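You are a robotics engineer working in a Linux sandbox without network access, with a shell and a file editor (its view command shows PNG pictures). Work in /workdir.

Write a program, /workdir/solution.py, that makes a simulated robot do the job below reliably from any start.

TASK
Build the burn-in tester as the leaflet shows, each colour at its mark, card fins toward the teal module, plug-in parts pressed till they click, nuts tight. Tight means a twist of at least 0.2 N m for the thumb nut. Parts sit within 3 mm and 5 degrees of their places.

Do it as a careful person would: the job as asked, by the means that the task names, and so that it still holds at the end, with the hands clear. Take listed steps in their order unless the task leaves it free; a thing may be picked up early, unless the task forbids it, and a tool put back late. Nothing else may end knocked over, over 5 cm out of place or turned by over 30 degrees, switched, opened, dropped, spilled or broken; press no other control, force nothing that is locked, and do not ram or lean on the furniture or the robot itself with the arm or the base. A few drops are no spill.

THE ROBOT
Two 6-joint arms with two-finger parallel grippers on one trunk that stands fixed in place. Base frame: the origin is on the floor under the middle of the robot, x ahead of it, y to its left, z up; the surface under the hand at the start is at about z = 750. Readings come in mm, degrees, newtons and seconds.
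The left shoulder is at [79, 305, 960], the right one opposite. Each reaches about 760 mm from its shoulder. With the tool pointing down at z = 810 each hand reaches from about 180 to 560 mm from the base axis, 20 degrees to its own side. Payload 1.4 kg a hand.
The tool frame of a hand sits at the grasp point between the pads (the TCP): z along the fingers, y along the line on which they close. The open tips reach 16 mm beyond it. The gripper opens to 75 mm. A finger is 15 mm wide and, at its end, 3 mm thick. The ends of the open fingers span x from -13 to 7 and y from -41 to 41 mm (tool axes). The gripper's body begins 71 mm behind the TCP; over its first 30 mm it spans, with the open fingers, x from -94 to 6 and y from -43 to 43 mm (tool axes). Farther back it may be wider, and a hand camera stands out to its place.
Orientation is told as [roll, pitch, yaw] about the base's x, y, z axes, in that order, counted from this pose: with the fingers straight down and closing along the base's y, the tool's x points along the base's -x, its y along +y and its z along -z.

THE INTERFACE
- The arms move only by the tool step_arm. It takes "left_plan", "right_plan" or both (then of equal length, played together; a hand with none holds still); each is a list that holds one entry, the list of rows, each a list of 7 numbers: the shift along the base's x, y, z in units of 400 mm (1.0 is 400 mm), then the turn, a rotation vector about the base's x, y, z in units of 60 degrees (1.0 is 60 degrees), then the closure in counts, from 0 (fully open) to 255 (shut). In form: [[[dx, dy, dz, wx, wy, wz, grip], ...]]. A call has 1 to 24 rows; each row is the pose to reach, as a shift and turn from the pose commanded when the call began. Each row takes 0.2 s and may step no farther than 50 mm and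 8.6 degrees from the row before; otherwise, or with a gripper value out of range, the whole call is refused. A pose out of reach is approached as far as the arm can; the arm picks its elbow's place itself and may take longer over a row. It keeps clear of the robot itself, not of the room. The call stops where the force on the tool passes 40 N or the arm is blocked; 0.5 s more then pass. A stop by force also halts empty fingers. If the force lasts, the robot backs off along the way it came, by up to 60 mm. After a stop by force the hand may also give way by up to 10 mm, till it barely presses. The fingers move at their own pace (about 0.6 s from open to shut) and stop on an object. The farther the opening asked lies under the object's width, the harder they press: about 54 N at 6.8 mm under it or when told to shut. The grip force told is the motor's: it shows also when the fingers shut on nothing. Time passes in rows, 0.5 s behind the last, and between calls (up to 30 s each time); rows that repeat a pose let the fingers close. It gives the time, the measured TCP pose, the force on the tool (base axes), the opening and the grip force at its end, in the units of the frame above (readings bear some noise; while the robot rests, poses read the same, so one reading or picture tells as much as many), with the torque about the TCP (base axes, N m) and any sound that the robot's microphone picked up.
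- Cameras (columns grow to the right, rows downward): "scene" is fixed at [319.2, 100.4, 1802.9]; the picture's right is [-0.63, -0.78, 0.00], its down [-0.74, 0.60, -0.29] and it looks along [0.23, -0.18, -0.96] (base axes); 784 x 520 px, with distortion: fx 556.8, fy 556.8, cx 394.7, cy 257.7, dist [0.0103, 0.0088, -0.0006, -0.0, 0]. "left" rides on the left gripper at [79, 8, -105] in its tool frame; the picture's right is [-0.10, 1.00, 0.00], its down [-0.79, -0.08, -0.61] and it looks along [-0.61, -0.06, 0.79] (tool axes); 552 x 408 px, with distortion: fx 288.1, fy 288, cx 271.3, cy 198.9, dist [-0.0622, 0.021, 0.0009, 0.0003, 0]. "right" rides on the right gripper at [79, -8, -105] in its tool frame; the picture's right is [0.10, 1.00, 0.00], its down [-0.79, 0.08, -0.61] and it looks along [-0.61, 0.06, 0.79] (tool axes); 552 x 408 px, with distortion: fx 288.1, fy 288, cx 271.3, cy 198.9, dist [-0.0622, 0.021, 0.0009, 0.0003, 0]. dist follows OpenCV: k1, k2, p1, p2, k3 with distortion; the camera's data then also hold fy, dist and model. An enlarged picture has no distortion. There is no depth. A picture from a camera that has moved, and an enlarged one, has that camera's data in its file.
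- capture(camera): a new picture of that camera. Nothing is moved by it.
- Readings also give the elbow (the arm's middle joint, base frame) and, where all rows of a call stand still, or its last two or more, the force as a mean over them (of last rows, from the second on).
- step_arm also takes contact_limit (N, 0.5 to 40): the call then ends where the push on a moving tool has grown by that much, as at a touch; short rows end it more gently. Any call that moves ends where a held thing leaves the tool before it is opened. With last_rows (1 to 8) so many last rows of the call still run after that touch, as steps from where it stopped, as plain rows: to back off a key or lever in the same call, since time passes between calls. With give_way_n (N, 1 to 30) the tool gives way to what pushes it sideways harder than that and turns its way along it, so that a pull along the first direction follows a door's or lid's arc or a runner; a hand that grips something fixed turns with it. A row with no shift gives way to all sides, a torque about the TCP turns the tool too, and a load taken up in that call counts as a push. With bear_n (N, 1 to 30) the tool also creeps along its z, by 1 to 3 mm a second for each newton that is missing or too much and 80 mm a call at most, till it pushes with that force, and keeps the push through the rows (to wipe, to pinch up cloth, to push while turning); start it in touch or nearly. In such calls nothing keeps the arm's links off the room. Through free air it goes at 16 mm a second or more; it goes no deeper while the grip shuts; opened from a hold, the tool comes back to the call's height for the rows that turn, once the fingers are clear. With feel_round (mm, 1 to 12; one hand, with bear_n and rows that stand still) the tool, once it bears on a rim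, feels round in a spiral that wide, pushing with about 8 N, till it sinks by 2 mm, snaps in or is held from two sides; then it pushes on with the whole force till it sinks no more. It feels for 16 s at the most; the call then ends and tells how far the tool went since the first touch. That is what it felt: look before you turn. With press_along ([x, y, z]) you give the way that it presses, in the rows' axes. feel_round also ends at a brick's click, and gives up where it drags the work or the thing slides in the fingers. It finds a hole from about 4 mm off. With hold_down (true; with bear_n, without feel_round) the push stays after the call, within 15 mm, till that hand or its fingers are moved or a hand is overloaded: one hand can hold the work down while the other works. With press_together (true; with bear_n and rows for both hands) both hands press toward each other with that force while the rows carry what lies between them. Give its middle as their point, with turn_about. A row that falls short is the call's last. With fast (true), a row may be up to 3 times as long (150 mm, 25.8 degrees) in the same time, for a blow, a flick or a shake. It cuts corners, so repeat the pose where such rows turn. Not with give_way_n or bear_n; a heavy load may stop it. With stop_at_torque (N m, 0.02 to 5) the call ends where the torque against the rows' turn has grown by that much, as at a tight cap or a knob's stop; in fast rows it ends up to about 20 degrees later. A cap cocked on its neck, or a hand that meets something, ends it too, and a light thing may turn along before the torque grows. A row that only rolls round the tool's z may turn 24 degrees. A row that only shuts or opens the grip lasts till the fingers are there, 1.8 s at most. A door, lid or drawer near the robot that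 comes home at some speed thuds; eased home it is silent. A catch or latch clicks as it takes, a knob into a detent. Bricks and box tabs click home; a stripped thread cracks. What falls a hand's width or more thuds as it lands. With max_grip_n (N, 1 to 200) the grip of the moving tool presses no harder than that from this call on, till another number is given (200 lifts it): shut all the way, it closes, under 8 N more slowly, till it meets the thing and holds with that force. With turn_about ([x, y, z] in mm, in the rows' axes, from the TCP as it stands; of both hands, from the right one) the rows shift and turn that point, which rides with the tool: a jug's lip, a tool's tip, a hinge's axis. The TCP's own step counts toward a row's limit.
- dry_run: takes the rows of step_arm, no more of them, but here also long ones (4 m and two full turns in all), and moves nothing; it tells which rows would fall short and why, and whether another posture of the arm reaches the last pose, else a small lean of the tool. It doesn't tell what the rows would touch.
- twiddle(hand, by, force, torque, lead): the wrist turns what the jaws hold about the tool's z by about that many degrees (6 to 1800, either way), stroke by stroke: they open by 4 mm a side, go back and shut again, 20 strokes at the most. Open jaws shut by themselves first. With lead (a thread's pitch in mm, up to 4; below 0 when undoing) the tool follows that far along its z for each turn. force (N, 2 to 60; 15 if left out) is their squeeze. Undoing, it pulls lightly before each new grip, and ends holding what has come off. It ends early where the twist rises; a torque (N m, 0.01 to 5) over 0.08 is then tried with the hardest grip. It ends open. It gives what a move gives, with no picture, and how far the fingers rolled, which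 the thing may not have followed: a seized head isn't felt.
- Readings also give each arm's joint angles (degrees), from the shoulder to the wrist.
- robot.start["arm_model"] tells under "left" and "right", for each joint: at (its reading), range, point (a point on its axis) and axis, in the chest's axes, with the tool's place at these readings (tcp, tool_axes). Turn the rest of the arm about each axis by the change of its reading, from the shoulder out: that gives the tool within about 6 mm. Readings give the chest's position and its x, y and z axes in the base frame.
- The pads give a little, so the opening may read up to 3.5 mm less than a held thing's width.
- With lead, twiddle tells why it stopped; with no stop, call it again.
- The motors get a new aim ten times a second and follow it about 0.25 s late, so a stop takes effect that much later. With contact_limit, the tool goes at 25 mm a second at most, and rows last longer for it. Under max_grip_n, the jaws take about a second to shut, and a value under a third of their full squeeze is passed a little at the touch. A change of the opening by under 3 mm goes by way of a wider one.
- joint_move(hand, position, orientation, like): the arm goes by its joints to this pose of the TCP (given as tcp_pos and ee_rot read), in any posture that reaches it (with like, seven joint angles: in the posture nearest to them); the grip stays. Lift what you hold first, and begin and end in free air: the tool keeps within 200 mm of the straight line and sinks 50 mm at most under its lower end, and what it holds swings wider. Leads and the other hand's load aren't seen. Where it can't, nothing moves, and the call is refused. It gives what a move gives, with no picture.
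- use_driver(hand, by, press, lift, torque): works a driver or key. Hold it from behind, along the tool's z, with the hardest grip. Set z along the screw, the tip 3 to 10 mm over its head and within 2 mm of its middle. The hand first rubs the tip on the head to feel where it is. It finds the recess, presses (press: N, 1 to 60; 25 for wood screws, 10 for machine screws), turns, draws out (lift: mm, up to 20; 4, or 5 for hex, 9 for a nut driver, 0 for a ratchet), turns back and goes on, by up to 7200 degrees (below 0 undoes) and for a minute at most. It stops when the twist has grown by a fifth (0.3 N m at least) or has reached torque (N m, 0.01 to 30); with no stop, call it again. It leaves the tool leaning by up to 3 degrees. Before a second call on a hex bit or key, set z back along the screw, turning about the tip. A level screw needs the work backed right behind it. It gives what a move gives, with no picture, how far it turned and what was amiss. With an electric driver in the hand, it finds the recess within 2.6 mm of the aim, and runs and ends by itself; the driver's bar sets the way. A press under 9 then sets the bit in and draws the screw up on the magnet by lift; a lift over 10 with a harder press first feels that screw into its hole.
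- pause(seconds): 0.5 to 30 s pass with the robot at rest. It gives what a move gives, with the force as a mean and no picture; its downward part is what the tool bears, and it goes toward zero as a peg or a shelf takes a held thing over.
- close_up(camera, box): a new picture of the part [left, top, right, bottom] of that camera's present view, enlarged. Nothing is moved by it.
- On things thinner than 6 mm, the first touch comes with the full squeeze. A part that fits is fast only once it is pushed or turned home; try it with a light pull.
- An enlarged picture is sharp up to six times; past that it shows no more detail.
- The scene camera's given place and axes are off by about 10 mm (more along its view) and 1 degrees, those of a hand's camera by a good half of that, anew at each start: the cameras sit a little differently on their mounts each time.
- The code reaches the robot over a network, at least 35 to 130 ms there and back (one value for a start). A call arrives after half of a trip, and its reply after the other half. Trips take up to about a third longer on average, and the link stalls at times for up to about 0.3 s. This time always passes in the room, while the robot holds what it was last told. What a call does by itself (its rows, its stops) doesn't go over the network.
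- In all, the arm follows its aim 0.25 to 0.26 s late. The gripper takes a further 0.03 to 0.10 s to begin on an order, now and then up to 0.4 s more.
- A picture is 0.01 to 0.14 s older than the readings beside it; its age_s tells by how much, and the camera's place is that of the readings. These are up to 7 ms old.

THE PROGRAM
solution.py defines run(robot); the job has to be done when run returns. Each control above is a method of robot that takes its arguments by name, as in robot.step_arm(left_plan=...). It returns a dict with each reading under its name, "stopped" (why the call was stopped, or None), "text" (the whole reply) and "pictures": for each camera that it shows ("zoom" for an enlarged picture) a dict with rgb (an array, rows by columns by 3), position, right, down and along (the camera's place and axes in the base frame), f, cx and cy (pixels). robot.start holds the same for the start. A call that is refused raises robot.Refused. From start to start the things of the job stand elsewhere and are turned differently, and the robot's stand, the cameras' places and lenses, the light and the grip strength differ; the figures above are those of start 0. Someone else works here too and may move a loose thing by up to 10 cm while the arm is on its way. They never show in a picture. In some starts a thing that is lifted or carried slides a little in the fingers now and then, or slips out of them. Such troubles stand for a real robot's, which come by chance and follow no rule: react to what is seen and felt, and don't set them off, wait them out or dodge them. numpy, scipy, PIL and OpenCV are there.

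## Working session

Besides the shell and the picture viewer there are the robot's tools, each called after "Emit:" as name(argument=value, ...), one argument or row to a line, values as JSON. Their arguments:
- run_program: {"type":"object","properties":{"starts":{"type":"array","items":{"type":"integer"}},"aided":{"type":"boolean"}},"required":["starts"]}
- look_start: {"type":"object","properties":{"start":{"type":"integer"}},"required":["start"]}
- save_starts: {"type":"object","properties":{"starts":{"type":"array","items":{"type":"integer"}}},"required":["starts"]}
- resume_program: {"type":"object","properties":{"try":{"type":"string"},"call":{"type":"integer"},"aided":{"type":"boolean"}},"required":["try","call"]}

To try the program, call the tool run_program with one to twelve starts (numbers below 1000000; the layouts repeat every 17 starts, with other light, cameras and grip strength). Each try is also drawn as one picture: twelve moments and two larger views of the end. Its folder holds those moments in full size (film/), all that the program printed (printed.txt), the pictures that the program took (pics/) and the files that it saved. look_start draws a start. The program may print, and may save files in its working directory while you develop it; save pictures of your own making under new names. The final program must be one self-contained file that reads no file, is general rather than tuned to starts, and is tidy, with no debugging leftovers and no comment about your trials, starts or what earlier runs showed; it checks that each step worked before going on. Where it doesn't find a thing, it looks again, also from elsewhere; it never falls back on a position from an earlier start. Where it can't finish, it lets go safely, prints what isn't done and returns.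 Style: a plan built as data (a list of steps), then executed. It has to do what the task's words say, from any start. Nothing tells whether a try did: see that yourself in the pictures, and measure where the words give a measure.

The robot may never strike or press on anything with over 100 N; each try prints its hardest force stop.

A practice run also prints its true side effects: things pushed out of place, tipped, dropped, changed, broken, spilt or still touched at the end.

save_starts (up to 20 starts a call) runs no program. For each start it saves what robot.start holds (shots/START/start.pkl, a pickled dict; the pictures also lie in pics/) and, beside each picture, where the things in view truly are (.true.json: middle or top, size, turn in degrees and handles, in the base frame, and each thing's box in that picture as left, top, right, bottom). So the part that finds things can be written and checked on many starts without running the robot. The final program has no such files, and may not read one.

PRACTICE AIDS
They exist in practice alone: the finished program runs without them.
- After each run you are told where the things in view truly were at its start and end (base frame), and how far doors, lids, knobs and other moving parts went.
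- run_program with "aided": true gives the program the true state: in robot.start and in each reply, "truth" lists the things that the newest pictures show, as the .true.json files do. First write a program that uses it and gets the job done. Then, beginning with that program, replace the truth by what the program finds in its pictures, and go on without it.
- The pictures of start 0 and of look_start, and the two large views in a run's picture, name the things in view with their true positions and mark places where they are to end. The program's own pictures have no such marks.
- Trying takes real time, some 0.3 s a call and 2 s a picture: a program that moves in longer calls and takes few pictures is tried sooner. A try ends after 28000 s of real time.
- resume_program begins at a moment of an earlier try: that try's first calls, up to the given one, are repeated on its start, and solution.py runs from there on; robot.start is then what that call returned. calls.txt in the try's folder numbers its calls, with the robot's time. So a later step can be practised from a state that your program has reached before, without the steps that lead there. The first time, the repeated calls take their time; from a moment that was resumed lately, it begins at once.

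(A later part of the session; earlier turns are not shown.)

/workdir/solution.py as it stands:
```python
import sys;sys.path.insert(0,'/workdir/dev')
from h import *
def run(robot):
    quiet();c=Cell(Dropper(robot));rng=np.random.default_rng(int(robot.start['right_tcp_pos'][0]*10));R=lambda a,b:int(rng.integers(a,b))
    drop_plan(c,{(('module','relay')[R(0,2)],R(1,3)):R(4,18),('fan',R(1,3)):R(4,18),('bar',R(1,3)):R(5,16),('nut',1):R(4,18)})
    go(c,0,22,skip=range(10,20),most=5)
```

```bash
cd /workdir; cat src/l_fit.py src/m_run.py; cat dev/h.py; pgrep -af python
```

```text
# ---------------------------------------------------------------- fitting parts

STROKE = 96  # the wrist turns a nut from this far on one side of its middle to as far on the other
LEAD = 0.66  # how far a nut comes down in one stroke
TIGHT = 0.38  # N m, with room for the friction in the reading


def offset_from(cell, arm, seat):
    """The twist from its seat to the part in the hand, in the chassis' axes."""
    return between(seat, inv(cell.chassis.pose) @ arm.pose @ arm.in_hand)


def over_seat(cell, arm, seat, height):
    """The tool's pose with the part in the hand so high over its seat."""
    return shifted(cell.chassis.pose @ seat @ inv(arm.in_hand), Z * height)


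def view_held(cell, arm, seat, zoom):
    """One picture that shows how the part lies in the hand and where its seat is."""
    part, guess = arm.held, arm.pose @ arm.in_hand
    view = arm.look(np.r_[apply(guess, part.shape.corners), apply(cell.chassis.pose @ seat, CUBE * (45, 45, 5))], zoom)
    measure_held(cell, arm, view)
    found = cell.sight_chassis(arm, view)
    keep('held ' + part.name, view, arm, bodies=[(part.shape, arm.pose @ arm.in_hand), cell.chassis.body], guess=guess, others=cell.bodies(cell.chassis))
    return found


def carry_over(cell, arm, seat):
    """Brings the part in the hand over its seat, with a look from afar first."""
    entry = arm.held.entry
    over = over_seat(cell, arm, seat, entry) @ pose(turn=rot(Y * max(0, arm.grasp.tilt - 24)))
    arm.travel(arm.raised(shifted(over, -80 * over[:3, 2] * (1, 1, 0))), cell.bodies())
    if not view_held(cell, arm, seat, 1.2):
        raise Trouble('the chassis is not where it was')
    arm.move(arm.raised(over_seat(cell, arm, seat, entry)), over_seat(cell, arm, seat, entry + 25), stride=25)


def likeliest(arm, missed):
    """Where a seat most likely is, given the offsets at which the part caught on its rim."""
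    grid = np.mgrid[-4.8:4.9:0.4, -4.8:4.9:0.4, 0:1].reshape(3, -1).T
    depth = (arm.pose @ arm.camera)[:3, 2] * (1, 1, 0)
    chance = np.exp(-((grid ** 2).sum(1) - 0.55 * (grid @ depth / norm(depth)) ** 2) / 2.4)
    for miss in missed:
        chance *= 1 - 0.92 * np.exp(-(((grid - miss) ** 2).sum(1) / 1.1) ** 2)
    return grid[chance.argmax()]


def seek(cell, arm, seat, enter):
    """Tries the likeliest places round the seat in turn, till enter tells that the part has gone in."""
    carry_over(cell, arm, seat)
    entry, missed = arm.held.entry, []
    while len(missed) < 12:
        arm.move(over_seat(cell, arm, seat, entry + 16), over_seat(cell, arm, seat, entry + 11), stride=10)
        view_held(cell, arm, seat, 2.2)
        wanted = likeliest(arm, missed)
        arm.settle(shifted(over_seat(cell, arm, seat, entry + 3), wanted), -Z * 6, 0.7)
        aside = offset_from(cell, arm, seat)[:3] * (1, 1, 0)
        log(' settled', wanted, offset_from(cell, arm, seat))
        if enter(cell, arm, shifted(seat, aside)):
            log(' hops', len(missed))
            return
        missed.append(aside)
        arm.move(shifted(arm.pose, Z * (entry + 8 - offset_from(cell, arm, seat)[2])), stride=6, free=False)
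    raise Trouble(f'the {arm.held.name} does not go in')


def lower(cell, arm, seat):
    """Lowers the part into its guides; false if it catches on their rim."""
    entry = arm.held.entry
    if entry > 10:
        arm.move(over_seat(cell, arm, seat, entry - 5), stride=3, free=False, force=-3 * Z)
        log(' in', offset_from(cell, arm, seat), arm.force)
        if offset_from(cell, arm, seat)[2] > entry - 4.5:
            return False
    arm.move(over_seat(cell, arm, seat, 0), stride=3, free=False)
    log(' down', offset_from(cell, arm, seat), arm.force, arm.clicks)
    return True


def plug_in(cell, arm, seat):
    """Lowers the part and presses it harder and harder; true once it clicks."""
    clicks = arm.clicks
    if not lower(cell, arm, seat):
        return False
    start = arm.pose
    for force in PRESSES:
        if arm.clicks > clicks or not arm.push(-Z * force, start):
            break
        log(' press', offset_from(cell, arm, seat), arm.force, arm.clicks - clicks)
    arm.relax()
    cell.loosen_chassis(1.0, 0.3)
    return arm.clicks > clicks


def lay_on(cell, arm, seat):
    """Lowers the bar over the studs; true once it lies on the posts."""
    if not lower(cell, arm, seat):
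        return False
    arm.push(-Z * 4)
    arm.relax()
    log(' laid', offset_from(cell, arm, seat))
    return offset_from(cell, arm, seat)[2] < 4


def stroke(cell, arm, seat, height, count=10):
    """The tool's poses through one stroke that turns a nut on its stud clockwise."""
    stud = cell.chassis.pose @ seat
    outward = stud[:2, 3] - arm.chain.base
    middle = np.degrees(np.arctan2(outward[1], outward[0]))
    nut = shifted(stud, Z * height)[:3, 3]
    hold = arm.in_hand[:3, 3] if arm.held else inv(Grasp(arm, KINDS['nut'].grips[0], 0, 0).pose)[:3, 3]
    return [pose(nut, aim(middle + yaw, 0)) @ pose(-hold) for yaw in np.linspace(STROKE, -STROKE, count + 1)]


def turning_arms(cell, seat):
    """The arms that can turn a nut on this stud, or else the one that comes nearest to it."""
    rooms = {arm: min(map(arm.room, stroke(cell, arm, seat, 15)[1:-1])) for arm in cell.arms.values()}
    return [arm for arm, room in rooms.items() if room >= min(25, max(rooms.values()))]


def start_thread(cell, arm, seat):
    """Turns the nut on the stud's end under a light push; true if it then withstands a pull."""
    entry = arm.held.entry
    path = stroke(cell, arm, seat, entry - 1, 24)
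    arm.move(path[0], stride=3, free=False, force=-2 * Z)
    log(' on', offset_from(cell, arm, seat))
    arm.roll(path[1:], 0, 7, -3 * Z)
    arm.relax()
    low = offset_from(cell, arm, seat)[2]
    arm.push(4 * Z)
    rise = offset_from(cell, arm, seat)[2] - low
    log(' turned', low, rise, arm.gap)
    arm.relax()
    if rise < 4 and low < entry - 1:
        return True
    arm.move(shifted(arm.pose, Z * 12), stride=6, free=False)
    arm.roll(stroke(cell, arm, seat, entry + 12)[::-1], 0, 12)
    return False


def check_fitted(cell, arm, part):
    """Looks at the chassis and a part on it; gives how far the part is from its seat, or None if it is not seen."""
    view = arm.look(part.corners(30), 2.2)
    cell.sight_chassis(arm, view)
    fit = search_shape([view], part.shape, part.pose, scatter((0.5, 0.5, 2, 2, 2, 1)), cell.bodies(part))
    log(' SEATED', part.name, fit.share, between(part.pose, fit.pose))
    keep('seated ' + part.name, view, arm, bodies=[(part.shape, fit.pose), cell.chassis.body], guess=part.pose, others=cell.bodies(cell.chassis, part))
    return between(part.pose, fit.pose) if fit.share > 0.35 else None


def fit_part(cell, kind, index):
    """Puts a part of the kind, and of the colour of the mark there, into its seat."""
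    seat = pose(SEATS[kind][index])
    if kind == 'card' and cell.marks['module'][0] == 'teal':
        seat = turned(seat, 180)
    arm = next((arm for arm in cell.arms.values() if arm.held), None)
    arm = arm or fetch(cell, kind, cell.marks[kind][index] if kind in cell.marks else None, seat)
    part, goal = arm.held, seat
    if kind == 'nut':
        goal = turned(seat, yaw_of(inv(cell.chassis.pose) @ stroke(cell, arm, seat, 0)[0] @ arm.in_hand))
    seek(cell, arm, goal, {'bar': lay_on, 'nut': start_thread}.get(kind, plug_in))
    let_go(arm, 11 if kind in ('bar', 'nut') else 7)
    part.holder, part.slot = cell.chassis, seat
    cell.put(cell.chassis, cell.chassis.pose)
    if kind != 'nut':
        check_fitted(cell, arm, part)
    report(cell, part)


def twist_home(arm):
    """Turns the gripped nut on in small steps with the hardest grip; true once it withstands the full twist."""
    arm.grip(0, max_grip_n=200)
    for _ in range(12):
        log('  twist', yaw_of(arm.pose @ pose(turn=DOWN)), arm.torque, arm.force, arm.gap)
        if arm.torque[2] >= TIGHT or arm.room(arm.pose) < 16:
            break
        arm.twist(max(-0.4, arm.torque[2] - TIGHT - 0.06))
    tight = arm.torque[2] >= TIGHT
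    arm.twist(arm.torque[2])
    log('  eased', yaw_of(arm.pose @ pose(turn=DOWN)), arm.torque, arm.force, arm.gap, say(arm))
    return tight


def tighten(cell, index):
    """Runs a nut that has caught its thread down, stroke by stroke, and tightens it."""
    seat = pose(SEATS['nut'][index])
    nut = min(cell.contents(cell.chassis), key=lambda part: norm(part.slot - seat))
    arm = min(turning_arms(cell, seat), key=lambda arm: norm(between(arm.pose, nut.pose)[:3]))
    cell.park(arm)
    arm.opening = 35
    arm.travel(arm.eased(stroke(cell, arm, seat, 35)[0]))
    if not cell.sight_chassis(arm, arm.look()):
        raise Trouble('the chassis is not where it was')
    arm.move(stroke(cell, arm, seat, 20)[0], stride=12)
    arm.settle(stroke(cell, arm, seat, 1)[0], -Z * 8, 1.2)
    for count in range(16):
        path = stroke(cell, arm, seat, 0.5)
        nut.strokes += 1
        free = arm.roll(path[1:], 0, 20 if nut.strokes < 9 else 6, max_grip_n=18, stop_at_torque=0.17)
        log(' stroke', count, between(path[-1], arm.pose), arm.gap, arm.stopped)
        if not arm.grips(24.5):
            raise Trouble('the fingers missed the nut')
        if not free and twist_home(arm):
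            break
        done = np.argmin([norm(between(tool, arm.pose)) for tool in path])
        arm.roll(path[max(done - 1, 0)::-1], 35, 20)
    else:
        raise Trouble('the nut does not get tight')
    withdraw(arm, 40)
    cell.loosen_chassis(2, 1)
    check_fitted(cell, arm, nut)


# ---------------------------------------------------------------- the plan

ATTEMPTS = 5
Step = namedtuple('Step', 'title action arguments needs_survey', defaults=((), True))


def make_plan():
    plan = [Step('find the chassis and read its marks', find_chassis, (), False),
            Step('find the edges of the bench', measure_bench, (), False),
            Step('find the parts', survey, (), False),
            Step('draw the chassis within reach', draw_near)]
    for kind, seats in SEATS.items():
        for index in reversed(range(len(seats))):
            name = f'{kind} {index + 1} of {len(seats)}'
            plan.append(Step('fit ' + name, fit_part, (kind, index)))
            if kind == 'nut':
                plan.append(Step('tighten ' + name, tighten, (index,)))
    return plan + [Step('take the hands away', Cell.park, (), False)]


def clear_hands(cell):
    """Takes both hands off the work; a part that is still gripped stays in its hand."""
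    for arm in cell.arms.values():
        arm.relax()
        if arm.held:
            arm.move(shifted(arm.pose, Z * 30), stride=7, free=False)
        elif norm(between(arm.pose, PARKED[arm.side])[:3]) > 50:
            withdraw(arm, arm.opening or arm.gap + 10)


def carry_out(cell, step):
    """Does a step, and after trouble looks round and tries it again; true if it got done."""
    for attempt in range(ATTEMPTS):
        try:
            if attempt:
                clear_hands(cell)
                if step.needs_survey:
                    survey(cell)
            step.action(cell, *step.arguments)
            return True
        except (Trouble, cell.robot.Refused) as trouble:
            print(f'{step.title}: {trouble}')
            log('TROUBLE', step.title, trouble)
    return False


def give_up(cell):
    """Lays down what a hand still holds and takes the hands away."""
    try:
        clear_hands(cell)
        for arm in cell.arms.values():
            if arm.held:
                lie = next(filter(arm.grasp.suits, arm.held.lies), np.eye(4))
                places = (place for places in free_spots(cell, arm.held, lie, arm.chain.base + (320, 0)) for place in places)
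                place = next((place for place in places if arm.room(place @ arm.grasp.level) > 20), None)
                if place is not None:
                    set_down(cell, arm, place)
        cell.park()
    except (Trouble, cell.robot.Refused) as trouble:
        print(f'while taking the hands away: {trouble}')


def run(robot):
    cell, plan = Cell(robot), make_plan()
    for number, step in enumerate(plan):
        if not carry_out(cell, step):
            give_up(cell)
            print('Not done: ' + '; '.join(step.title for step in plan[number:]))
            return
    print('The tester is built.')
from lib import *
import lib,os,re
class Proxy:
    """counts calls, writes every call to trace.txt"""
    def __init__(s,robot,n=0): s.r=robot;s.n=n;s.start=robot.start;s.Refused=robot.Refused;s.f=open('trace.txt','w');s.last=robot.start;s.truth=robot.start.get('truth')
    def __getattr__(s,name):
        if name.startswith('__'): raise AttributeError(name)
        def call(**kw):
            s.n+=1
            o={k:(v if not k.endswith('_plan') else '%d rows to %s'%(len(v[0]),np.round(np.array(v[0][-1])*(400,400,400,60,60,60,1),1).tolist())) for k,v in kw.items()}
            try: r=getattr(s.r,name)(**kw)
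            except Exception as e: s.f.write('%d %s %s REFUSED %s\n'%(s.n,name,o,e));s.f.flush();raise
            t=' | '.join(l for l in r.get('text','').split('\n') if not re.match(r'(left_|right_|chest|time|truth|left joints|right joints|stops so far)',l) and 'centre' not in l)
            h='left' if 'left_plan' in kw or kw.get('hand')=='left' else 'right'
            if h+'_tcp_pos' in r and name not in('capture','close_up'): t='t%.1f %s %s F%s T%s g%s/%s '%(r['time'],r[h+'_tcp_pos'],r[h+'_ee_rot'],r[h+'_contact_force'],r[h+'_torque'],r[h+'_finger_gap'],r[h+'_finger_force'])+t;s.last=r
            else: t=''
            if r.get('truth'): s.truth=r['truth']
            s.f.write('%d %s %s -> %s\n'%(s.n,name,o,t[:700]));s.f.flush();return r
        return call
    def __reduce__(s): return (int,(s.n,))
def checkpoint(c,name):
    pickle.dump(c,open('ck_%s.pkl'%name,'wb'));log('CHECKPOINT',name,c.robot.n)
def restore(robot,run,name):
    c=pickle.load(open('/workdir/runs/%s/ck_%s.pkl'%(run,name),'rb'));c.robot=Proxy(robot,c.robot)
    for a in c.arms.values(): a.robot=c.robot
    for p,q in zip(c.things,make_kit()):
        for k in('grips','entry','turns','tilts','cue','lies','rescues','twins','core','loose'): setattr(p,k,getattr(q,k))
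        for k in('astray','traces','misses'): p.__dict__.setdefault(k,getattr(q,k))
    return c
def go(c,first=0,last=99,skip=(),most=1):
    plan=make_plan()[:last];bad=0
    for n,step in list(enumerate(plan))[first:]:
        if n in skip: continue
        log('#### STEP',n,step.title);checkpoint(c,str(n))
        if not carry_out(c,step):
            checkpoint(c,'fail%d'%n);give_up(c);print('NOT DONE',n,step.title);bad+=1
            if bad>most or n<4: return
    print('done')
class Dropper(Proxy):
    """practice only: opens the fingers for a moment after so many rows"""
    side=None
    def step_arm(s,**kw):
        k=s.side and s.side+'_plan'
        if k in kw:
            rows=[list(r) for r in kw[k][0]]
            if s.rows<len(rows):
                i=s.rows;rows=rows[:i+3]+[list(rows[min(i+2,len(rows)-1)]) for _ in range(4)];rows=rows[:24]
                for r in rows[i:i+2]: r[6]=s.open
                s.side=None;log('DROP at row',i);r=dict(Proxy.__getattr__(s,'step_arm')(**{**kw,k:[rows]}))
                s.cell.arms[k[:-5]].take(r);r['stopped']='the held thing left the tool';return r
            s.rows-=len(rows)
        return Proxy.__getattr__(s,'step_arm')(**kw)
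def arm_drop(c,arm,rows): r=c.robot;r.cell=c;r.side=arm.side;r.rows=rows;r.open=255*(1-min(75,arm.gap+9)/75)
def drop_plan(c,wanted):
    """wanted: {(kind, nth pick of the kind): rows after the grip}"""
    old=lib.take_hold;count={}
    def take(cell,thing,grasp):
        old(cell,thing,grasp);n=count[thing.kind]=count.get(thing.kind,0)+1
        if (thing.kind,n) in wanted: arm_drop(cell,grasp.arm,wanted[thing.kind,n])
    lib.take_hold=take
```

```bash
cd /workdir; cat /tmp/feas.txt; ps -o etime,time,cmd -p 13271; cat dev/feas.py; cat dev/lib.py; cat dev/devbuild.py; cat dev/build.py; ls runs | tail -30
```

```text
0 lane 18 -> y-74 mo:r30/24$12 mo:r30/24$6 re:r28/12$0 re:r28/18$3 fa:l60/40$15 fa:l60/21$9 ba:[r23/12c31@380,-340 $0]r22/0$10 nu:[r24/51@380,-310 $0]r24/0$6 nu:{r10/0c64}[r24/50@380,110 $0]l24/0$6 14s
1 lane 4 -> y-16 mo:r30/24$6 mo:r30/24$6 re:r28/12$0 re:r28/24$22 fa:l60/24$6 fa:l60/18$8 ba:[r23/12c-19@530,-160 $0]r22/12$10 nu:[r24/50@440,-310 $0]r24/0$6 nu:[r24/51@320,170 $0]l24/0$6 19s
2 lane 3 -> y-19 mo:r30/24$6 mo:r30/24$6 re:r28/12$0 re:r28/24$18 fa:l60/35$11 fa:l15/54$39 ba:[r23/12c-19@530,-160 $0]r22/12$10 nu:[r24/41@350,-310 $0]r24/0$6 nu:[r24/50@290,170 $0]l24/0$6 23s
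    ELAPSED     TIME CMD
from lib import *
LAY=pickle.load(open('/workdir/dev/layouts.pkl','rb'))
def world(s):
    st=pickle.load(open(f'/workdir/shots/{s}/start.pkl','rb'))
    class R: start=st
    c=Cell(R);L=LAY[s];c.chassis.pose=L['chassis'];c.scene.pose=L['camera']
    name={'retaining bar':'bar','fan cartridge':'fan','plug-in relay':'relay','power module':'grey module','network module':'teal module'}
    for t in L['things']:
        n=name.get(t['name']) or t['name'].split()[0]+' '+t['name'].split()[-1]
        q=[p for p in c.things if p.name==n and p.pose is None]
        if q: q[0].pose=flat(*t['centre'][:2],t['yaw']+90,t['foot_top_z'][0])
    for p,n in zip(c.of_kind('nut'),L['nuts']): p.pose=flat(*n[:2])
    K=lambda k:[p for p in c.of_kind(k) if p.pose is not None]
    def mid(ps): return flat(*np.mean([p.pose[:2,3] for p in ps],0),yaw_of(ps[0].pose))
    H=c.things[1:5];P=[mid(K('card')),mid(K('fan')),mid([p for p in K('fuse') if p.paint=='purple'])@pose((0,18,0)),mid(K('bar'))]
    for p in c.of_kind('card'): p.slot=pose((0,64-32*('green','orange','red','white','yellow').index(p.paint),4))
    for p,k in zip(c.of_kind('fuse'),(1,0,2,4,3)): p.slot=pose((0,72-36*k,4))
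    for h,p in zip(H,P): c.put(h,p)
    c.arms['right'].wall=-535 if s==0 else -585;c.front=260 if s==0 else 213;c.walls=[(Shape([box('grey',(0,1000),(-300,0),(0,500))],100),flat(0,-535 if s==0 else -585))]
    return c
def simulate(s):
    c=world(s);out=[];t=time.time();room,way=find_lane(c);out.append('lane %d -> y%d'%(room,way[-1][1,3]));c.put(c.chassis,way[-1]);A=list(c.arms.values())
    f=lambda g:'%s%d/%d%s'%(g.arm.side[0],g.width,g.tilt,'c%d'%g.cant if g.cant else '')
    for kind,seats in SEATS.items():
      for i in reversed(range(len(seats))):
        seat=pose(seats[i]);parts=[p for p in c.of_kind(kind) if p.holder is not c.chassis and(kind not in c.marks or p.paint==c.marks[kind][i])];arms=turning_arms(c,seat) if kind=='nut' else A;o=kind[:2]+':'
        for _ in range(4):
            goal=Station(c.chassis.pose@seat,parts[0].entry+25,7,21*(kind not in('bar','nut')))
            cost,g,p=min(((*best_grasp(grasps_of(p,arms),[Station(p.pose),goal],c.obstacles(p)),p) for p in parts),key=itemgetter(0))
            if g: o+=f(g)+"$%d"%cost;break
            parts.sort(key=lambda part:min(norm(part.pose[:2,3]-arm.chain.base) for arm in A));p=parts[0]
            sc=0;g,place=plan_staging(c,p,arms,goal)
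            if g: o+="["+f(g)+"@%d,%d $%d]"%(*place[:2,3],sc);p.pose=place;p.holder=None;continue
            g=plan_dragging(c,p)
            if not g: o+='FAIL';break
            o+='{'+f(g)+'}';d=np.r_[g.arm.chain.base-p.pose[:2,3],0];p.pose=shifted(p.pose,55*d/norm(d))
        p.holder,p.slot=c.chassis,seat;c.put(c.chassis,c.chassis.pose)
        if kind not in('card','fuse') or '[' in o or 'F' in o or '{' in o: out.append(o)
    print(s,' '.join(out),'%.0fs'%(time.time()-t),flush=True)
if __name__=='__main__':
    for s in map(int,sys.argv[1:]): simulate(s)
import os,glob,sys,pickle,time
for _f in sorted(glob.glob('/workdir/src/*.py')): exec(compile(open(_f).read(),_f,'exec'))
exec(open('/workdir/dev/devlog.py').read())
np.set_printoptions(precision=2,suppress=True,linewidth=200)
from mont import mont
def load(s,run='006'): return pickle.load(open(f'/workdir/runs/{run}_start{s}/log.pkl','rb'))['log']
def draw(view,bodies,scale=1,gamma=.7,im=None,flip=False,crop=None):
    im=cv2.resize((255*(view.rgb/255.)**gamma).astype(np.uint8)[...,::-1],None,fx=scale,fy=scale,interpolation=cv2.INTER_CUBIC)
    for k,(s,p) in enumerate(bodies):
        e=Edges(view,s,p,[b for j,b in enumerate(bodies) if j!=k],limit=9000)
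        if not e.count: continue
        px,n=e.locate(p)
        for q,nn,pa in zip(px,n,e.painted):
            t=nn[::-1]*(1,-1);c=(q+.5)*scale-.5
            cv2.line(im,tuple(((c-t*1.2)*16).astype(int)),tuple(((c+t*1.2)*16).astype(int)),(0,0,255) if pa else (255,255,0),1,cv2.LINE_AA,4)
    if crop is not None: im=im[int(crop[1]*scale):int(crop[3]*scale),int(crop[0]*scale):int(crop[2]*scale)]
    return cv2.rotate(im,cv2.ROTATE_180) if flip else im
def tune(make,par,data,free=None,iters=3,fixed=(),spread=(20,20,20,4,4,4),reach=3,pw=.3):
    """data: list of [view,pose,others]; bundle-adjusts shape parameters"""
    par=dict(par);names=[k for k in (free or par) if k not in fixed]
    for it in range(iters):
        S=make(par);alts=[]
        for k in names:
            q=dict(par);q[k]+=1e-3;alts.append(make(q))
        H=np.eye(len(names)+1)*pw;g=np.zeros(len(names)+1);rs=[]
        for d in data:
            v,p=d[0],d[1];oth=d[2] if len(d)>2 else ()
            sp=d[3] if len(d)>3 else spread
            f=fit_shape([v],S,p,sp,oth,reaches=(3,2,2));p=d[1]=f.pose
            e=Edges(v,S,p,oth,limit=9000)
            if e.count<8: continue
            e.learn_colours(p);px,n,off,w=e.measure(p,reach);Jp=e.slopes(p,n)
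            eye=apply(inv(p),v.pose[:3,3]);base=S.outline(eye)[0];cols=[]
            for a in alts:
                o=a.outline(eye)[0]
                cols.append((((o-base)[e.index]@p[:3,:3].T)*Jp[:,:3]).sum(1)/1e-3 if len(o)==len(base) else np.zeros(e.count))
            Jq=np.array(cols+[np.sign(e.step.sum(1))*0]).T
            w=w/(1+(off/1.)**2);rs.append(np.sqrt((w*off**2).sum()/w.sum()))
            A=Jp.T@(Jp*w[:,None])+np.diag(1/np.maximum(sp,1e-3)**2);B=Jq.T@(Jp*w[:,None])
            H+=Jq.T@(Jq*w[:,None])-B@np.linalg.solve(A,B.T);g+=Jq.T@(w*off)-B@np.linalg.solve(A,Jp.T@(w*off))
        x=np.linalg.solve(H,g)
        for k,dx in zip(names,x): par[k]+=float(np.clip(dx*1.3,-.8,.8))
    print('rms',np.round(rs,2));print({k:round(v,2) for k,v in par.items()})
    return par
def tool_of(r,h): return pose(r[h+'_tcp_pos'],Rotation.from_euler('xyz',r[h+'_ee_rot'],degrees=True).as_matrix()@DOWN)
KEPT=[]
def keep(tag,view,arm=None,**kw):
    os.makedirs('kept',exist_ok=True)
    KEPT.append(dict(tag=tag,rgb=view.rgb,f=view.f,centre=view.centre,pose=view.pose.copy(),blind=view.blind,tool=arm and arm.pose,side=arm and arm.side,gap=arm and arm.gap,**kw));pickle.dump(KEPT[-1],open('kept/%03d.pkl'%(len(KEPT)-1),'wb'));KEPT[-1]=None;return view
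def dump(**kw): pickle.dump(dict(log=KEPT,**kw),open('log.pkl','wb'))
def unkeep(d):
    p=d['pose'];v=View(dict(rgb=d['rgb'],f=d['f'],cx=d['centre'][0],cy=d['centre'][1],position=p[:3,3],right=p[:3,0],down=p[:3,1],along=p[:3,2]));v.blind=d['blind'];v.d=d;v.tag=d['tag'];return v
def views_of(run,pre=''): return [unkeep(d) for d in (pickle.load(open(f,'rb')) for f in sorted(glob.glob(f'/workdir/runs/{run}/kept/*.pkl'))) if d['tag'].startswith(pre)]
def pic(v,g=.7): return (255*(v.rgb/255.)**g).astype(np.uint8)[::-1,::-1,::-1]
def quiet(): _LOG[0]=open('log.txt','w')
def truth_things(r):
    out=[]
    for t in r['truth']:
        n=t['name'];c=t['centre'];p=flat(c[0],c[1],t['yaw']+90,t['foot_top_z'][0]);w=n.split()[0]
        s={'retaining':bar_shape,'fan':fan_shape,'plug-in':relay_shape,'network':lambda:module_shape('teal'),'power':lambda:module_shape('grey')}.get(w)
        s=s() if s else card_shape(w) if 'card' in n else fuse_shape(w) if 'fuse' in n else None
        if s: out.append(Thing(n,s,p))
    return out
def tune2(make,par,data,fixed=(),reaches=(10,8,6,5,4,3,3,2),pw=.15,cap=1.5):
    """data: [view,pose,others,spread,anchor]; priors stay anchored"""
    par=dict(par);names=[k for k in par if k not in fixed]
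    for reach in reaches:
        S=make(par);alts=[make({**par,k:par[k]+1e-3}) for k in names]
        H=np.eye(len(names))*pw;g=np.zeros(len(names));rs=[];back=[]
        for d in data:
            v,p,oth,sp,anchor=d;e=Edges(v,S,p,oth,limit=9000)
            if e.count<8: continue
            if reach<5: e.learn_colours(p)
            px,n,off,w=e.measure(p,reach);Jp=e.slopes(p,n)
            eye=apply(inv(p),v.pose[:3,3]);base=S.outline(eye)[0];cols=[]
            for a in alts:
                o=a.outline(eye)[0]
                cols.append((((o-base)[e.index]@p[:3,:3].T)*Jp[:,:3]).sum(1)/1e-3 if len(o)==len(base) else np.zeros(e.count))
            Jq=np.array(cols).T;w=w/(1+(off/(reach/2.5))**2);rs.append(np.sqrt((w*off**2).sum()/w.sum()));w=w/(1+w.sum()/100)
            P=np.diag(1/np.maximum(sp,1e-3)**2);A=Jp.T@(Jp*w[:,None])+P;B=Jq.T@(Jp*w[:,None]);b=Jp.T@(w*off)-P@between(anchor,p)
            H+=Jq.T@(Jq*w[:,None])-B@np.linalg.solve(A,B.T);g+=Jq.T@(w*off)-B@np.linalg.solve(A,b);back.append((d,A,B,b))
        x=np.clip(np.linalg.solve(H,g),-cap,cap)
        for k,dx in zip(names,x): par[k]+=float(dx)
        for d,A,B,b in back: d[1]=nudged(d[1],np.linalg.solve(A,b-B.T@x))
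    print('rms',np.round(rs,2));print({k:round(v,2) for k,v in par.items()})
    return par
"""self-contained build with logging; optional argument: file with another run()"""
import glob,sys,re
src=''.join(open(f).read() for f in sorted(glob.glob('/workdir/src/*.py')))
lib=open('/workdir/dev/lib.py').read();h=open('/workdir/dev/h.py').read()
out=src+'\nimport os,re,pickle,sys,types\n'+open('/workdir/dev/devlog.py').read()+lib[lib.index('KEPT=[]'):lib.index('def dump')]+"def quiet(): _LOG[0]=open('log.txt','w')\n"
out+=h[h.index('class Proxy'):h.index('def checkpoint')]+'''
def checkpoint(c,name):
    m=sys.modules.setdefault('lib',types.ModuleType('lib'))
    for k,v in list(globals().items()):
        if isinstance(v,type) and v.__module__==__name__: v.__module__='lib';setattr(m,k,v)
    try: pickle.dump(c,open('ck_%s.pkl'%name,'wb'))
    except Exception as e: log('no checkpoint',e)
    log('CHECKPOINT',name,c.robot.n)
'''+h[h.index('def go('):]+'ATTEMPTS=4\ndef run(robot): quiet();go(Cell(Proxy(robot)))\n'
open('/workdir/solution.py','w').write(out)
"""concatenates src into one file without the development calls"""
import ast,glob,sys
src=''.join(open(f).read() for f in sorted(glob.glob('/workdir/src/*.py')))
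drop=set()
for n in ast.walk(ast.parse(src)):
    if isinstance(n,ast.Expr) and isinstance(n.value,ast.Call) and getattr(n.value.func,'id','') in('log','keep','report'):
        drop|=set(range(n.lineno,n.end_lineno+1))
out=''.join(l for i,l in enumerate(src.splitlines(True),1) if i not in drop)
while '\n\n\n\n' in out: out=out.replace('\n\n\n\n','\n\n\n')
ast.parse(out);open(sys.argv[1] if len(sys.argv)>1 else '/workdir/solution.py','w').write(out);print(len(out.splitlines()),'lines')
030_start35
030_start37
031_start36
031_start38
031_start39
031_start40
031_start41
031_start42
031_start43
031_start44
031_start45
031_start46
031_start47
031_start48
032_start18
032_start19
032_start21
032_start22
032_start25
032_start28
033_start18
033_start19
033_start21
033_start23
033_start24
033_start26
033_start28
033_start29
033_start30
033_start31
```

```bash
cd /workdir/runs; for s in 19 26 28; do echo "=== $s"; grep -n -i -E "stopped|blocked|would meet|out of reach" 033_start$s/trace.txt | cut -c1-420 | head -8; done
```

```text
=== 19
118:118 step_arm {'right_plan': '5 rows to [-22.7, 34.9, -77.7, -5.9, -0.7, 17.3, 30.6]'} -> t190.7 [223.0, -74.4, 874.9] [0.4, 36.3, 144.9] F[0.8, -4.7, 0.1] T[0.03, 0.07, -0.06] g65.9/0.0 right hand out of reach, approached as far as the arm can: row 4 (row 4: the arm would meet the robot's body; short by 24.0 mm and 0.0 degrees)
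147:147 step_arm {'right_plan': '5 rows to [-22.8, 35.0, -77.5, -6.0, -0.7, 17.2, 30.6]'} -> t256.2 [224.6, -72.8, 877.1] [0.2, 36.6, 144.7] F[0.6, -1.7, 1.7] T[-0.02, 0.05, -0.06] g65.9/0.0 right hand out of reach, approached as far as the arm can: row 4 (row 4: the arm would meet the robot's body; short by 25.0 mm and 0.0 degrees)
176:176 step_arm {'right_plan': '5 rows to [-22.7, 35.2, -78.1, -6.0, -0.7, 17.2, 30.6]'} -> t321.2 [225.6, -74.2, 876.4] [0.3, 36.7, 144.7] F[0.1, -4.0, 1.0] T[0.01, 0.04, -0.03] g65.9/0.1 right hand out of reach, approached as far as the arm can: row 4 (row 4: the arm would meet the robot's body; short by 24.0 mm and 0.0 degrees)
205:205 step_arm {'right_plan': '5 rows to [-22.7, 35.0, -78.0, -5.9, -0.7, 17.2, 30.6]'} -> t382.6 [222.0, -74.7, 875.7] [0.0, 36.5, 144.4] F[0.3, 0.0, 0.7] T[-0.03, 0.01, -0.04] g65.9/0.0 right hand out of reach, approached as far as the arm can: row 4 (row 4: the arm would meet the robot's body; short by 24.0 mm and 0.0 degrees)
415:415 step_arm {'right_plan': '18 rows to [-70.6, 134.5, -103.6, -40.1, -0.4, 49.0, 255.0]'} -> t774.2 [300.1, 175.4, 877.6] [-0.2, 54.8, -178.3] F[0.2, -0.5, 0.8] T[0.01, 0.04, 0.01] g59.1/53.0 right hand out of reach, approached as far as the arm can: row 17 (row 17: the arm would meet the robot's body; short by 20.0 mm and 0.0 degrees)
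=== 26
291:291 step_arm {'left_plan': '5 rows to [36.5, 16.0, -9.8, -9.4, 18.8, 1.7, 6.8]'} -> t456.0 [655.0, 192.2, 849.4] [11.7, -33.0, -2.0] F[7.7, -2.6, -1.3] T[0.07, 0.06, -0.01] g73.1/0.1 left hand out of reach, approached as far as the arm can: row 3 (row 3: the arm is stretched; short by 7.0 mm and 4.0 degrees)
292:292 step_arm {'left_plan': '3 rows to [23.4, 9.9, -20.5, -4.2, 8.6, 0.9, 6.8]'} -> t456.8 [654.9, 193.3, 850.5] [11.5, -32.9, -1.7] F[-0.2, 0.0, 0.4] T[0.03, -0.03, 0.02] g73.1/0.0 left hand out of reach, approached as far as the arm can: row 1 (row 1: the arm is stretched; short by 12.0 mm and 5.0 degrees)
293:293 step_arm {'left_plan': '8 rows to [29.6, 11.9, -40.5, -4.1, 8.9, 1.1, 6.8]'} -> t457.5 [655.2, 193.3, 850.0] [11.5, -32.9, -1.7] F[-2.2, 0.0, 0.8] T[0.02, 0.01, 0.0] g73.1/0.1 left hand out of reach, approached as far as the arm can: row 1 (row 1: the arm is stretched; short by 7.0 mm and 1.0 degrees)
294:294 step_arm {'left_plan': '6 rows to [29.6, 11.0, -35.5, -4.2, 8.4, 1.0, 6.8]'} -> t458.3 [653.7, 192.8, 846.5] [11.1, -32.2, -1.6] F[-2.9, 0.3, 2.2] T[-0.03, -0.06, -0.05] g73.1/0.1 left hand out of reach, approached as far as the arm can: row 1 (row 1: the arm is stretched; short by 10.0 mm and 2.0 degrees)
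295:295 step_arm {'left_plan': '2 rows to [30.8, 12.4, -36.5, -3.8, 8.2, 1.2, 6.8]'} -> t459.1 [653.8, 194.6, 846.5] [11.1, -32.2, -1.5] F[-0.2, -0.5, 0.7] T[0.02, 0.0, 0.01] g73.1/0.0 left hand out of reach, approached as far as the arm can: row 1 (row 1: the arm is stretched; short by 24.0 mm and 5.0 degrees)
296:296 step_arm {'left_plan': '5 rows to [31.0, 9.7, -32.0, -3.8, 7.7, 1.0, 6.8]'} -> t459.9 [653.4, 195.5, 843.8] [11.0, -32.0, -1.0] F[0.9, 0.1, -0.7] T[0.02, 0.01, 0.02] g73.1/0.1 left hand out of reach, approached as far as the arm can: row 1 (row 1: the arm is stretched; short by 11.0 mm and 2.0 degrees)
297:297 step_arm {'left_plan': '2 rows to [31.1, 9.7, -33.8, -3.7, 8.0, 0.5, 6.8]'} -> t460.6 [651.6, 196.1, 837.7] [10.9, -31.3, -1.1] F[0.8, -0.7, -0.2] T[-0.01, 0.0, 0.02] g73.1/0.1 left hand out of reach, approached as far as the arm can: row 1 (row 1: the arm is stretched; short by 23.0 mm and 4.0 degrees)
326:326 step_arm {'right_plan': '24 rows to [-142.9, -39.0, -0.6, -0.9, -20.8, -82.4, 0.0]'} -> t528.6 [222.0, -435.1, 923.0] [7.9, -27.8, -56.9] F[1.6, -0.1, 1.2] T[-0.01, 0.0, 0.05] g75.0/0.1 right hand out of reach, approached as far as the arm can: row 20 (row 20: the arm would meet the robot's body; short by 11.0 mm and 0.0 degrees)
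=== 28
126:126 step_arm {'right_plan': '24 rows to [-93.8, 174.4, -1.0, -41.3, 17.5, 95.0, 255.0]'} -> t216.1 [414.1, 130.1, 915.3] [-16.7, 10.5, 134.3] F[0.2, 0.7, -0.5] T[0.13, -0.05, -0.02] g50.8/58.2 right hand out of reach, approached as far as the arm can: row 23 (row 23: the arm can't take that pose from this posture; short by 6.0 mm and 2.0 degrees)
129:129 step_arm {'right_plan': '5 rows to [-2.4, -4.3, 26.0, -1.2, 0.8, -0.0, 255.0]'} -> t219.7 [411.8, 126.8, 911.8] [-15.3, 10.7, 134.9] F[0.5, 0.0, -0.7] T[0.14, -0.15, -0.05] g50.8/58.0 right hand out of reach, approached as far as the arm can: row 2 (row 2: joint 4 at its end (1 is at the shoulder); short by 9.0 mm and 0.0 degrees)
158:158 step_arm {'right_plan': '3 rows to [-1.7, 8.0, -14.7, 2.8, 0.6, -0.5, 255.0]'} -> t258.8 [335.5, -141.5, 814.3] [2.0, 27.4, 92.0] F[-2.1, -1.9, 1.3] T[-0.15, 0.05, 0.04] g50.8/58.1 stopped in row 3 (right hand): the force on the tool passed its limit at 41 N (the readings are from after the stop); the commanded pose is now the measured one
172:172 step_arm {'right_plan': '3 rows to [-1.7, 7.7, -14.8, 2.7, 0.6, -0.5, 255.0]'} -> t276.2 [338.0, -131.2, 811.5] [0.5, 25.3, 89.8] F[-0.3, -0.1, 1.5] T[-0.14, 0.06, 0.04] g50.8/58.1 stopped in row 3 (right hand): the force on the tool passed its limit at 40 N (the readings are from after the stop); the commanded pose is now the measured one
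200:200 step_arm {'right_plan': '3 rows to [-1.6, 7.5, -14.6, 2.6, 0.6, -0.5, 255.0]'} -> t307.2 [335.3, -139.9, 815.8] [2.1, 26.9, 90.6] F[0.2, 0.4, 0.1] T[-0.11, 0.03, 0.03] g50.8/58.1 stopped in row 2 (right hand): the force on the tool passed its limit at 42 N (the readings are from after the stop); the commanded pose is now the measured one
223:223 step_arm {'right_plan': '2 rows to [1.9, 5.4, -7.9, 2.6, -0.1, -0.2, 255.0]'} -> t331.1 [337.8, -132.1, 812.2] [1.0, 27.0, 90.7] F[-0.8, 0.2, 0.4] T[-0.13, 0.04, 0.06] g50.8/58.0 stopped in row 2 (right hand): the force on the tool passed its limit at 42 N (the readings are from after the stop); the commanded pose is now the measured one
236:236 step_arm {'right_plan': '1 rows to [0.2, 11.6, -12.2, 3.1, -0.3, -0.1, 255.0]'} -> t347.3 [340.3, -133.7, 810.1] [1.0, 21.7, 90.6] F[-0.6, 0.3, 1.4] T[-0.11, 0.02, 0.06] g50.8/58.4 stopped in row 1 (right hand): the force on the tool passed its limit at 43 N (the readings are from after the stop); the commanded pose is now the measured one
242:242 step_arm {'right_plan': '3 rows to [-2.8, 6.1, -13.5, 2.2, 0.8, -0.4, 255.0]'} -> t355.8 [341.7, -136.0, 809.1] [0.6, 20.2, 90.4] F[-0.4, -0.5, 1.4] T[-0.09, 0.04, 0.06] g50.8/58.2 stopped in row 3 (right hand): the force on the tool passed its limit at 41 N (the readings are from after the stop); the commanded pose is now the measured one
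```

```bash
cd /workdir/runs; for s in 19 26 28; do echo "=== $s"; grep -n -E "TROUBLE|FOUND|== |DROP|STEP" 033_start$s/log.txt | cut -c1-150 | head -32; done
```

```text
=== 19
1:   0 #### STEP 0 find the chassis and read its marks
25:  72 #### STEP 1 find the edges of the bench
28:  74 #### STEP 2 find the parts
41: 106 #### STEP 3 draw the chassis within reach
78: 200 #### STEP 4 fit module 2 of 2
80: 200 ==  teal module right 30 21 6.06
93: 216 DROP at row 9
94: 220 TROUBLE fit module 2 of 2 the teal module slipped out of the fingers
116: 313  FOUND teal module 3.26 [264.3 -101.0 768.3] [0.0 1.0 0.0]
118: 336 == stage teal module right 52 0 [350.0 -220.0 0.0 0.0 0.0 180.0]
119: 345 TROUBLE fit module 2 of 2 the right arm was stopped on its way
141: 447  FOUND teal module 3.23 [264.3 -101.1 768.6] [0.0 1.0 0.0]
143: 466 == stage teal module right 52 0 [350.0 -220.0 0.0 0.0 0.0 180.0]
144: 474 TROUBLE fit module 2 of 2 the right arm was stopped on its way
166: 558  FOUND teal module 3.28 [264.4 -101.0 767.8] [0.0 1.0 0.0]
168: 575 == stage teal module right 52 0 [350.0 -220.0 0.0 0.0 0.0 180.0]
169: 585 TROUBLE fit module 2 of 2 the right arm was stopped on its way
191: 661  FOUND teal module 3.31 [263.9 -100.9 767.9] [0.0 1.0 0.0]
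193: 676 == stage teal module right 52 0 [350.0 -220.0 0.0 0.0 0.0 180.0]
194: 683 TROUBLE fit module 2 of 2 the right arm was stopped on its way
198: 692 #### STEP 5 fit module 1 of 2
200: 693 ==  grey module right 30 24 6.00
232: 748 #### STEP 6 fit relay 2 of 2
234: 748 ==  relay right 28 12 0.00
263: 790 #### STEP 7 fit relay 1 of 2
265: 790 ==  relay right 28 24 12.41
297: 838 #### STEP 8 fit fan 2 of 2
299: 838 ==  fan left 60 35 13.71
309: 856 DROP at row 8
310: 860 TROUBLE fit fan 2 of 2 the fan slipped out of the fingers
329: 960  FOUND teal module 3.37 [264.2 -101.3 767.4] [0.0 1.0 0.0]
340:1007  FOUND fan 3.64 [549.4 36.5 760.0] [-1.0 -0.0 0.0]
=== 26
1:   0 #### STEP 0 find the chassis and read its marks
25:  61 #### STEP 1 find the edges of the bench
28:  64 #### STEP 2 find the parts
41:  96 #### STEP 3 draw the chassis within reach
70: 157 #### STEP 4 fit module 2 of 2
72: 157 ==  teal module right 30 21 6.06
81: 167 DROP at row 10
82: 171 TROUBLE fit module 2 of 2 the teal module slipped out of the fingers
104: 249  FOUND teal module 2.87 [344.1 -208.8 773.0] [0.4 0.0 0.9]
106: 259 ==  teal module right 30 18 12.09
137: 309 #### STEP 5 fit module 1 of 2
139: 309 ==  grey module right 30 24 6.00
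166: 352 #### STEP 6 fit relay 2 of 2
168: 352 ==  relay right 28 12 0.00
197: 392 #### STEP 7 fit relay 1 of 2
199: 392 ==  relay right 28 21 6.20
230: 437 #### STEP 8 fit fan 2 of 2
232: 437 ==  fan left 60 40 14.00
242: 453 DROP at row 1
243: 455 TROUBLE fit fan 2 of 2 the fan slipped out of the fingers
280: 563  FOUND fan 2.21 [684.7 207.9 786.6] [0.1 -0.1 1.0]
282: 569 ==  fan left 60 40 14.00
314: 628 #### STEP 9 fit fan 1 of 2
316: 628 ==  fan left 60 35 20.04
319: 634 TROUBLE fit fan 1 of 2 the fan has moved
338: 693  FOUND fan 2.33 [686.5 210.7 787.2] [-0.2 -0.3 0.9]
340: 705 == stage fan left 30 0 [380.0 110.0 0.0 0.0 0.0 90.0]
345: 718 TROUBLE fit fan 1 of 2 the fingers missed the fan
373: 831 TROUBLE fit fan 1 of 2 the right arm was stopped on its way
374: 836 TROUBLE fit fan 1 of 2 the right arm was stopped on its way
375: 841 TROUBLE fit fan 1 of 2 the right arm was stopped on its way
379: 848 #### STEP 20 fit bar 1 of 1
=== 28
1:   0 #### STEP 0 find the chassis and read its marks
25:  68 #### STEP 1 find the edges of the bench
28:  71 #### STEP 2 find the parts
43:  99 #### STEP 3 draw the chassis within reach
82: 190 #### STEP 4 fit module 2 of 2
84: 190 ==  teal module right 30 18 12.09
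93: 203 DROP at row 5
94: 206 TROUBLE fit module 2 of 2 the teal module slipped out of the fingers
118: 292  FOUND teal module 2.84 [480.2 -219.7 773.3] [-0.2 0.9 0.5]
120: 330 == stage teal module right -20 0 [350.0 170.0 0.0 0.0 0.0 90.0]
132: 368 TROUBLE fit module 2 of 2 the right arm was stopped on its way
321: 760 TROUBLE fit module 2 of 2 the teal module does not go in
510:1181 TROUBLE fit module 2 of 2 the teal module does not go in
708:1551 TROUBLE fit module 2 of 2 the teal module does not go in
715:1574 #### STEP 5 fit module 1 of 2
717:1574 ==  grey module right 30 24 17.60
744:1618 #### STEP 6 fit relay 2 of 2
746:1618 ==  relay right 28 12 0.56
775:1663 #### STEP 7 fit relay 1 of 2
777:1663 ==  relay right 28 21 4.50
807:1711 #### STEP 8 fit fan 2 of 2
809:1711 ==  fan left 60 40 25.35
840:1767 #### STEP 9 fit fan 1 of 2
842:1767 ==  fan left 60 48 30.79
851:1778 DROP at row 8
852:1782 TROUBLE fit fan 1 of 2 the fan slipped out of the fingers
871:1846  FOUND teal module 3.71 [337.8 -315.6 763.8] [0.0 0.0 -1.0]
882:1879  FOUND fan 3.70 [633.8 -16.8 758.6] [-1.0 0.0 -0.0]
884:1888 TROUBLE fit fan 1 of 2 no hand can bring a fan to its seat
901:1946  FOUND teal module 3.72 [337.7 -315.6 763.3] [0.0 0.0 -1.0]
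912:1982  FOUND fan 3.70 [634.1 -16.6 758.2] [-1.0 0.0 -0.0]
914:1993 TROUBLE fit fan 1 of 2 no hand can bring a fan to its seat
```

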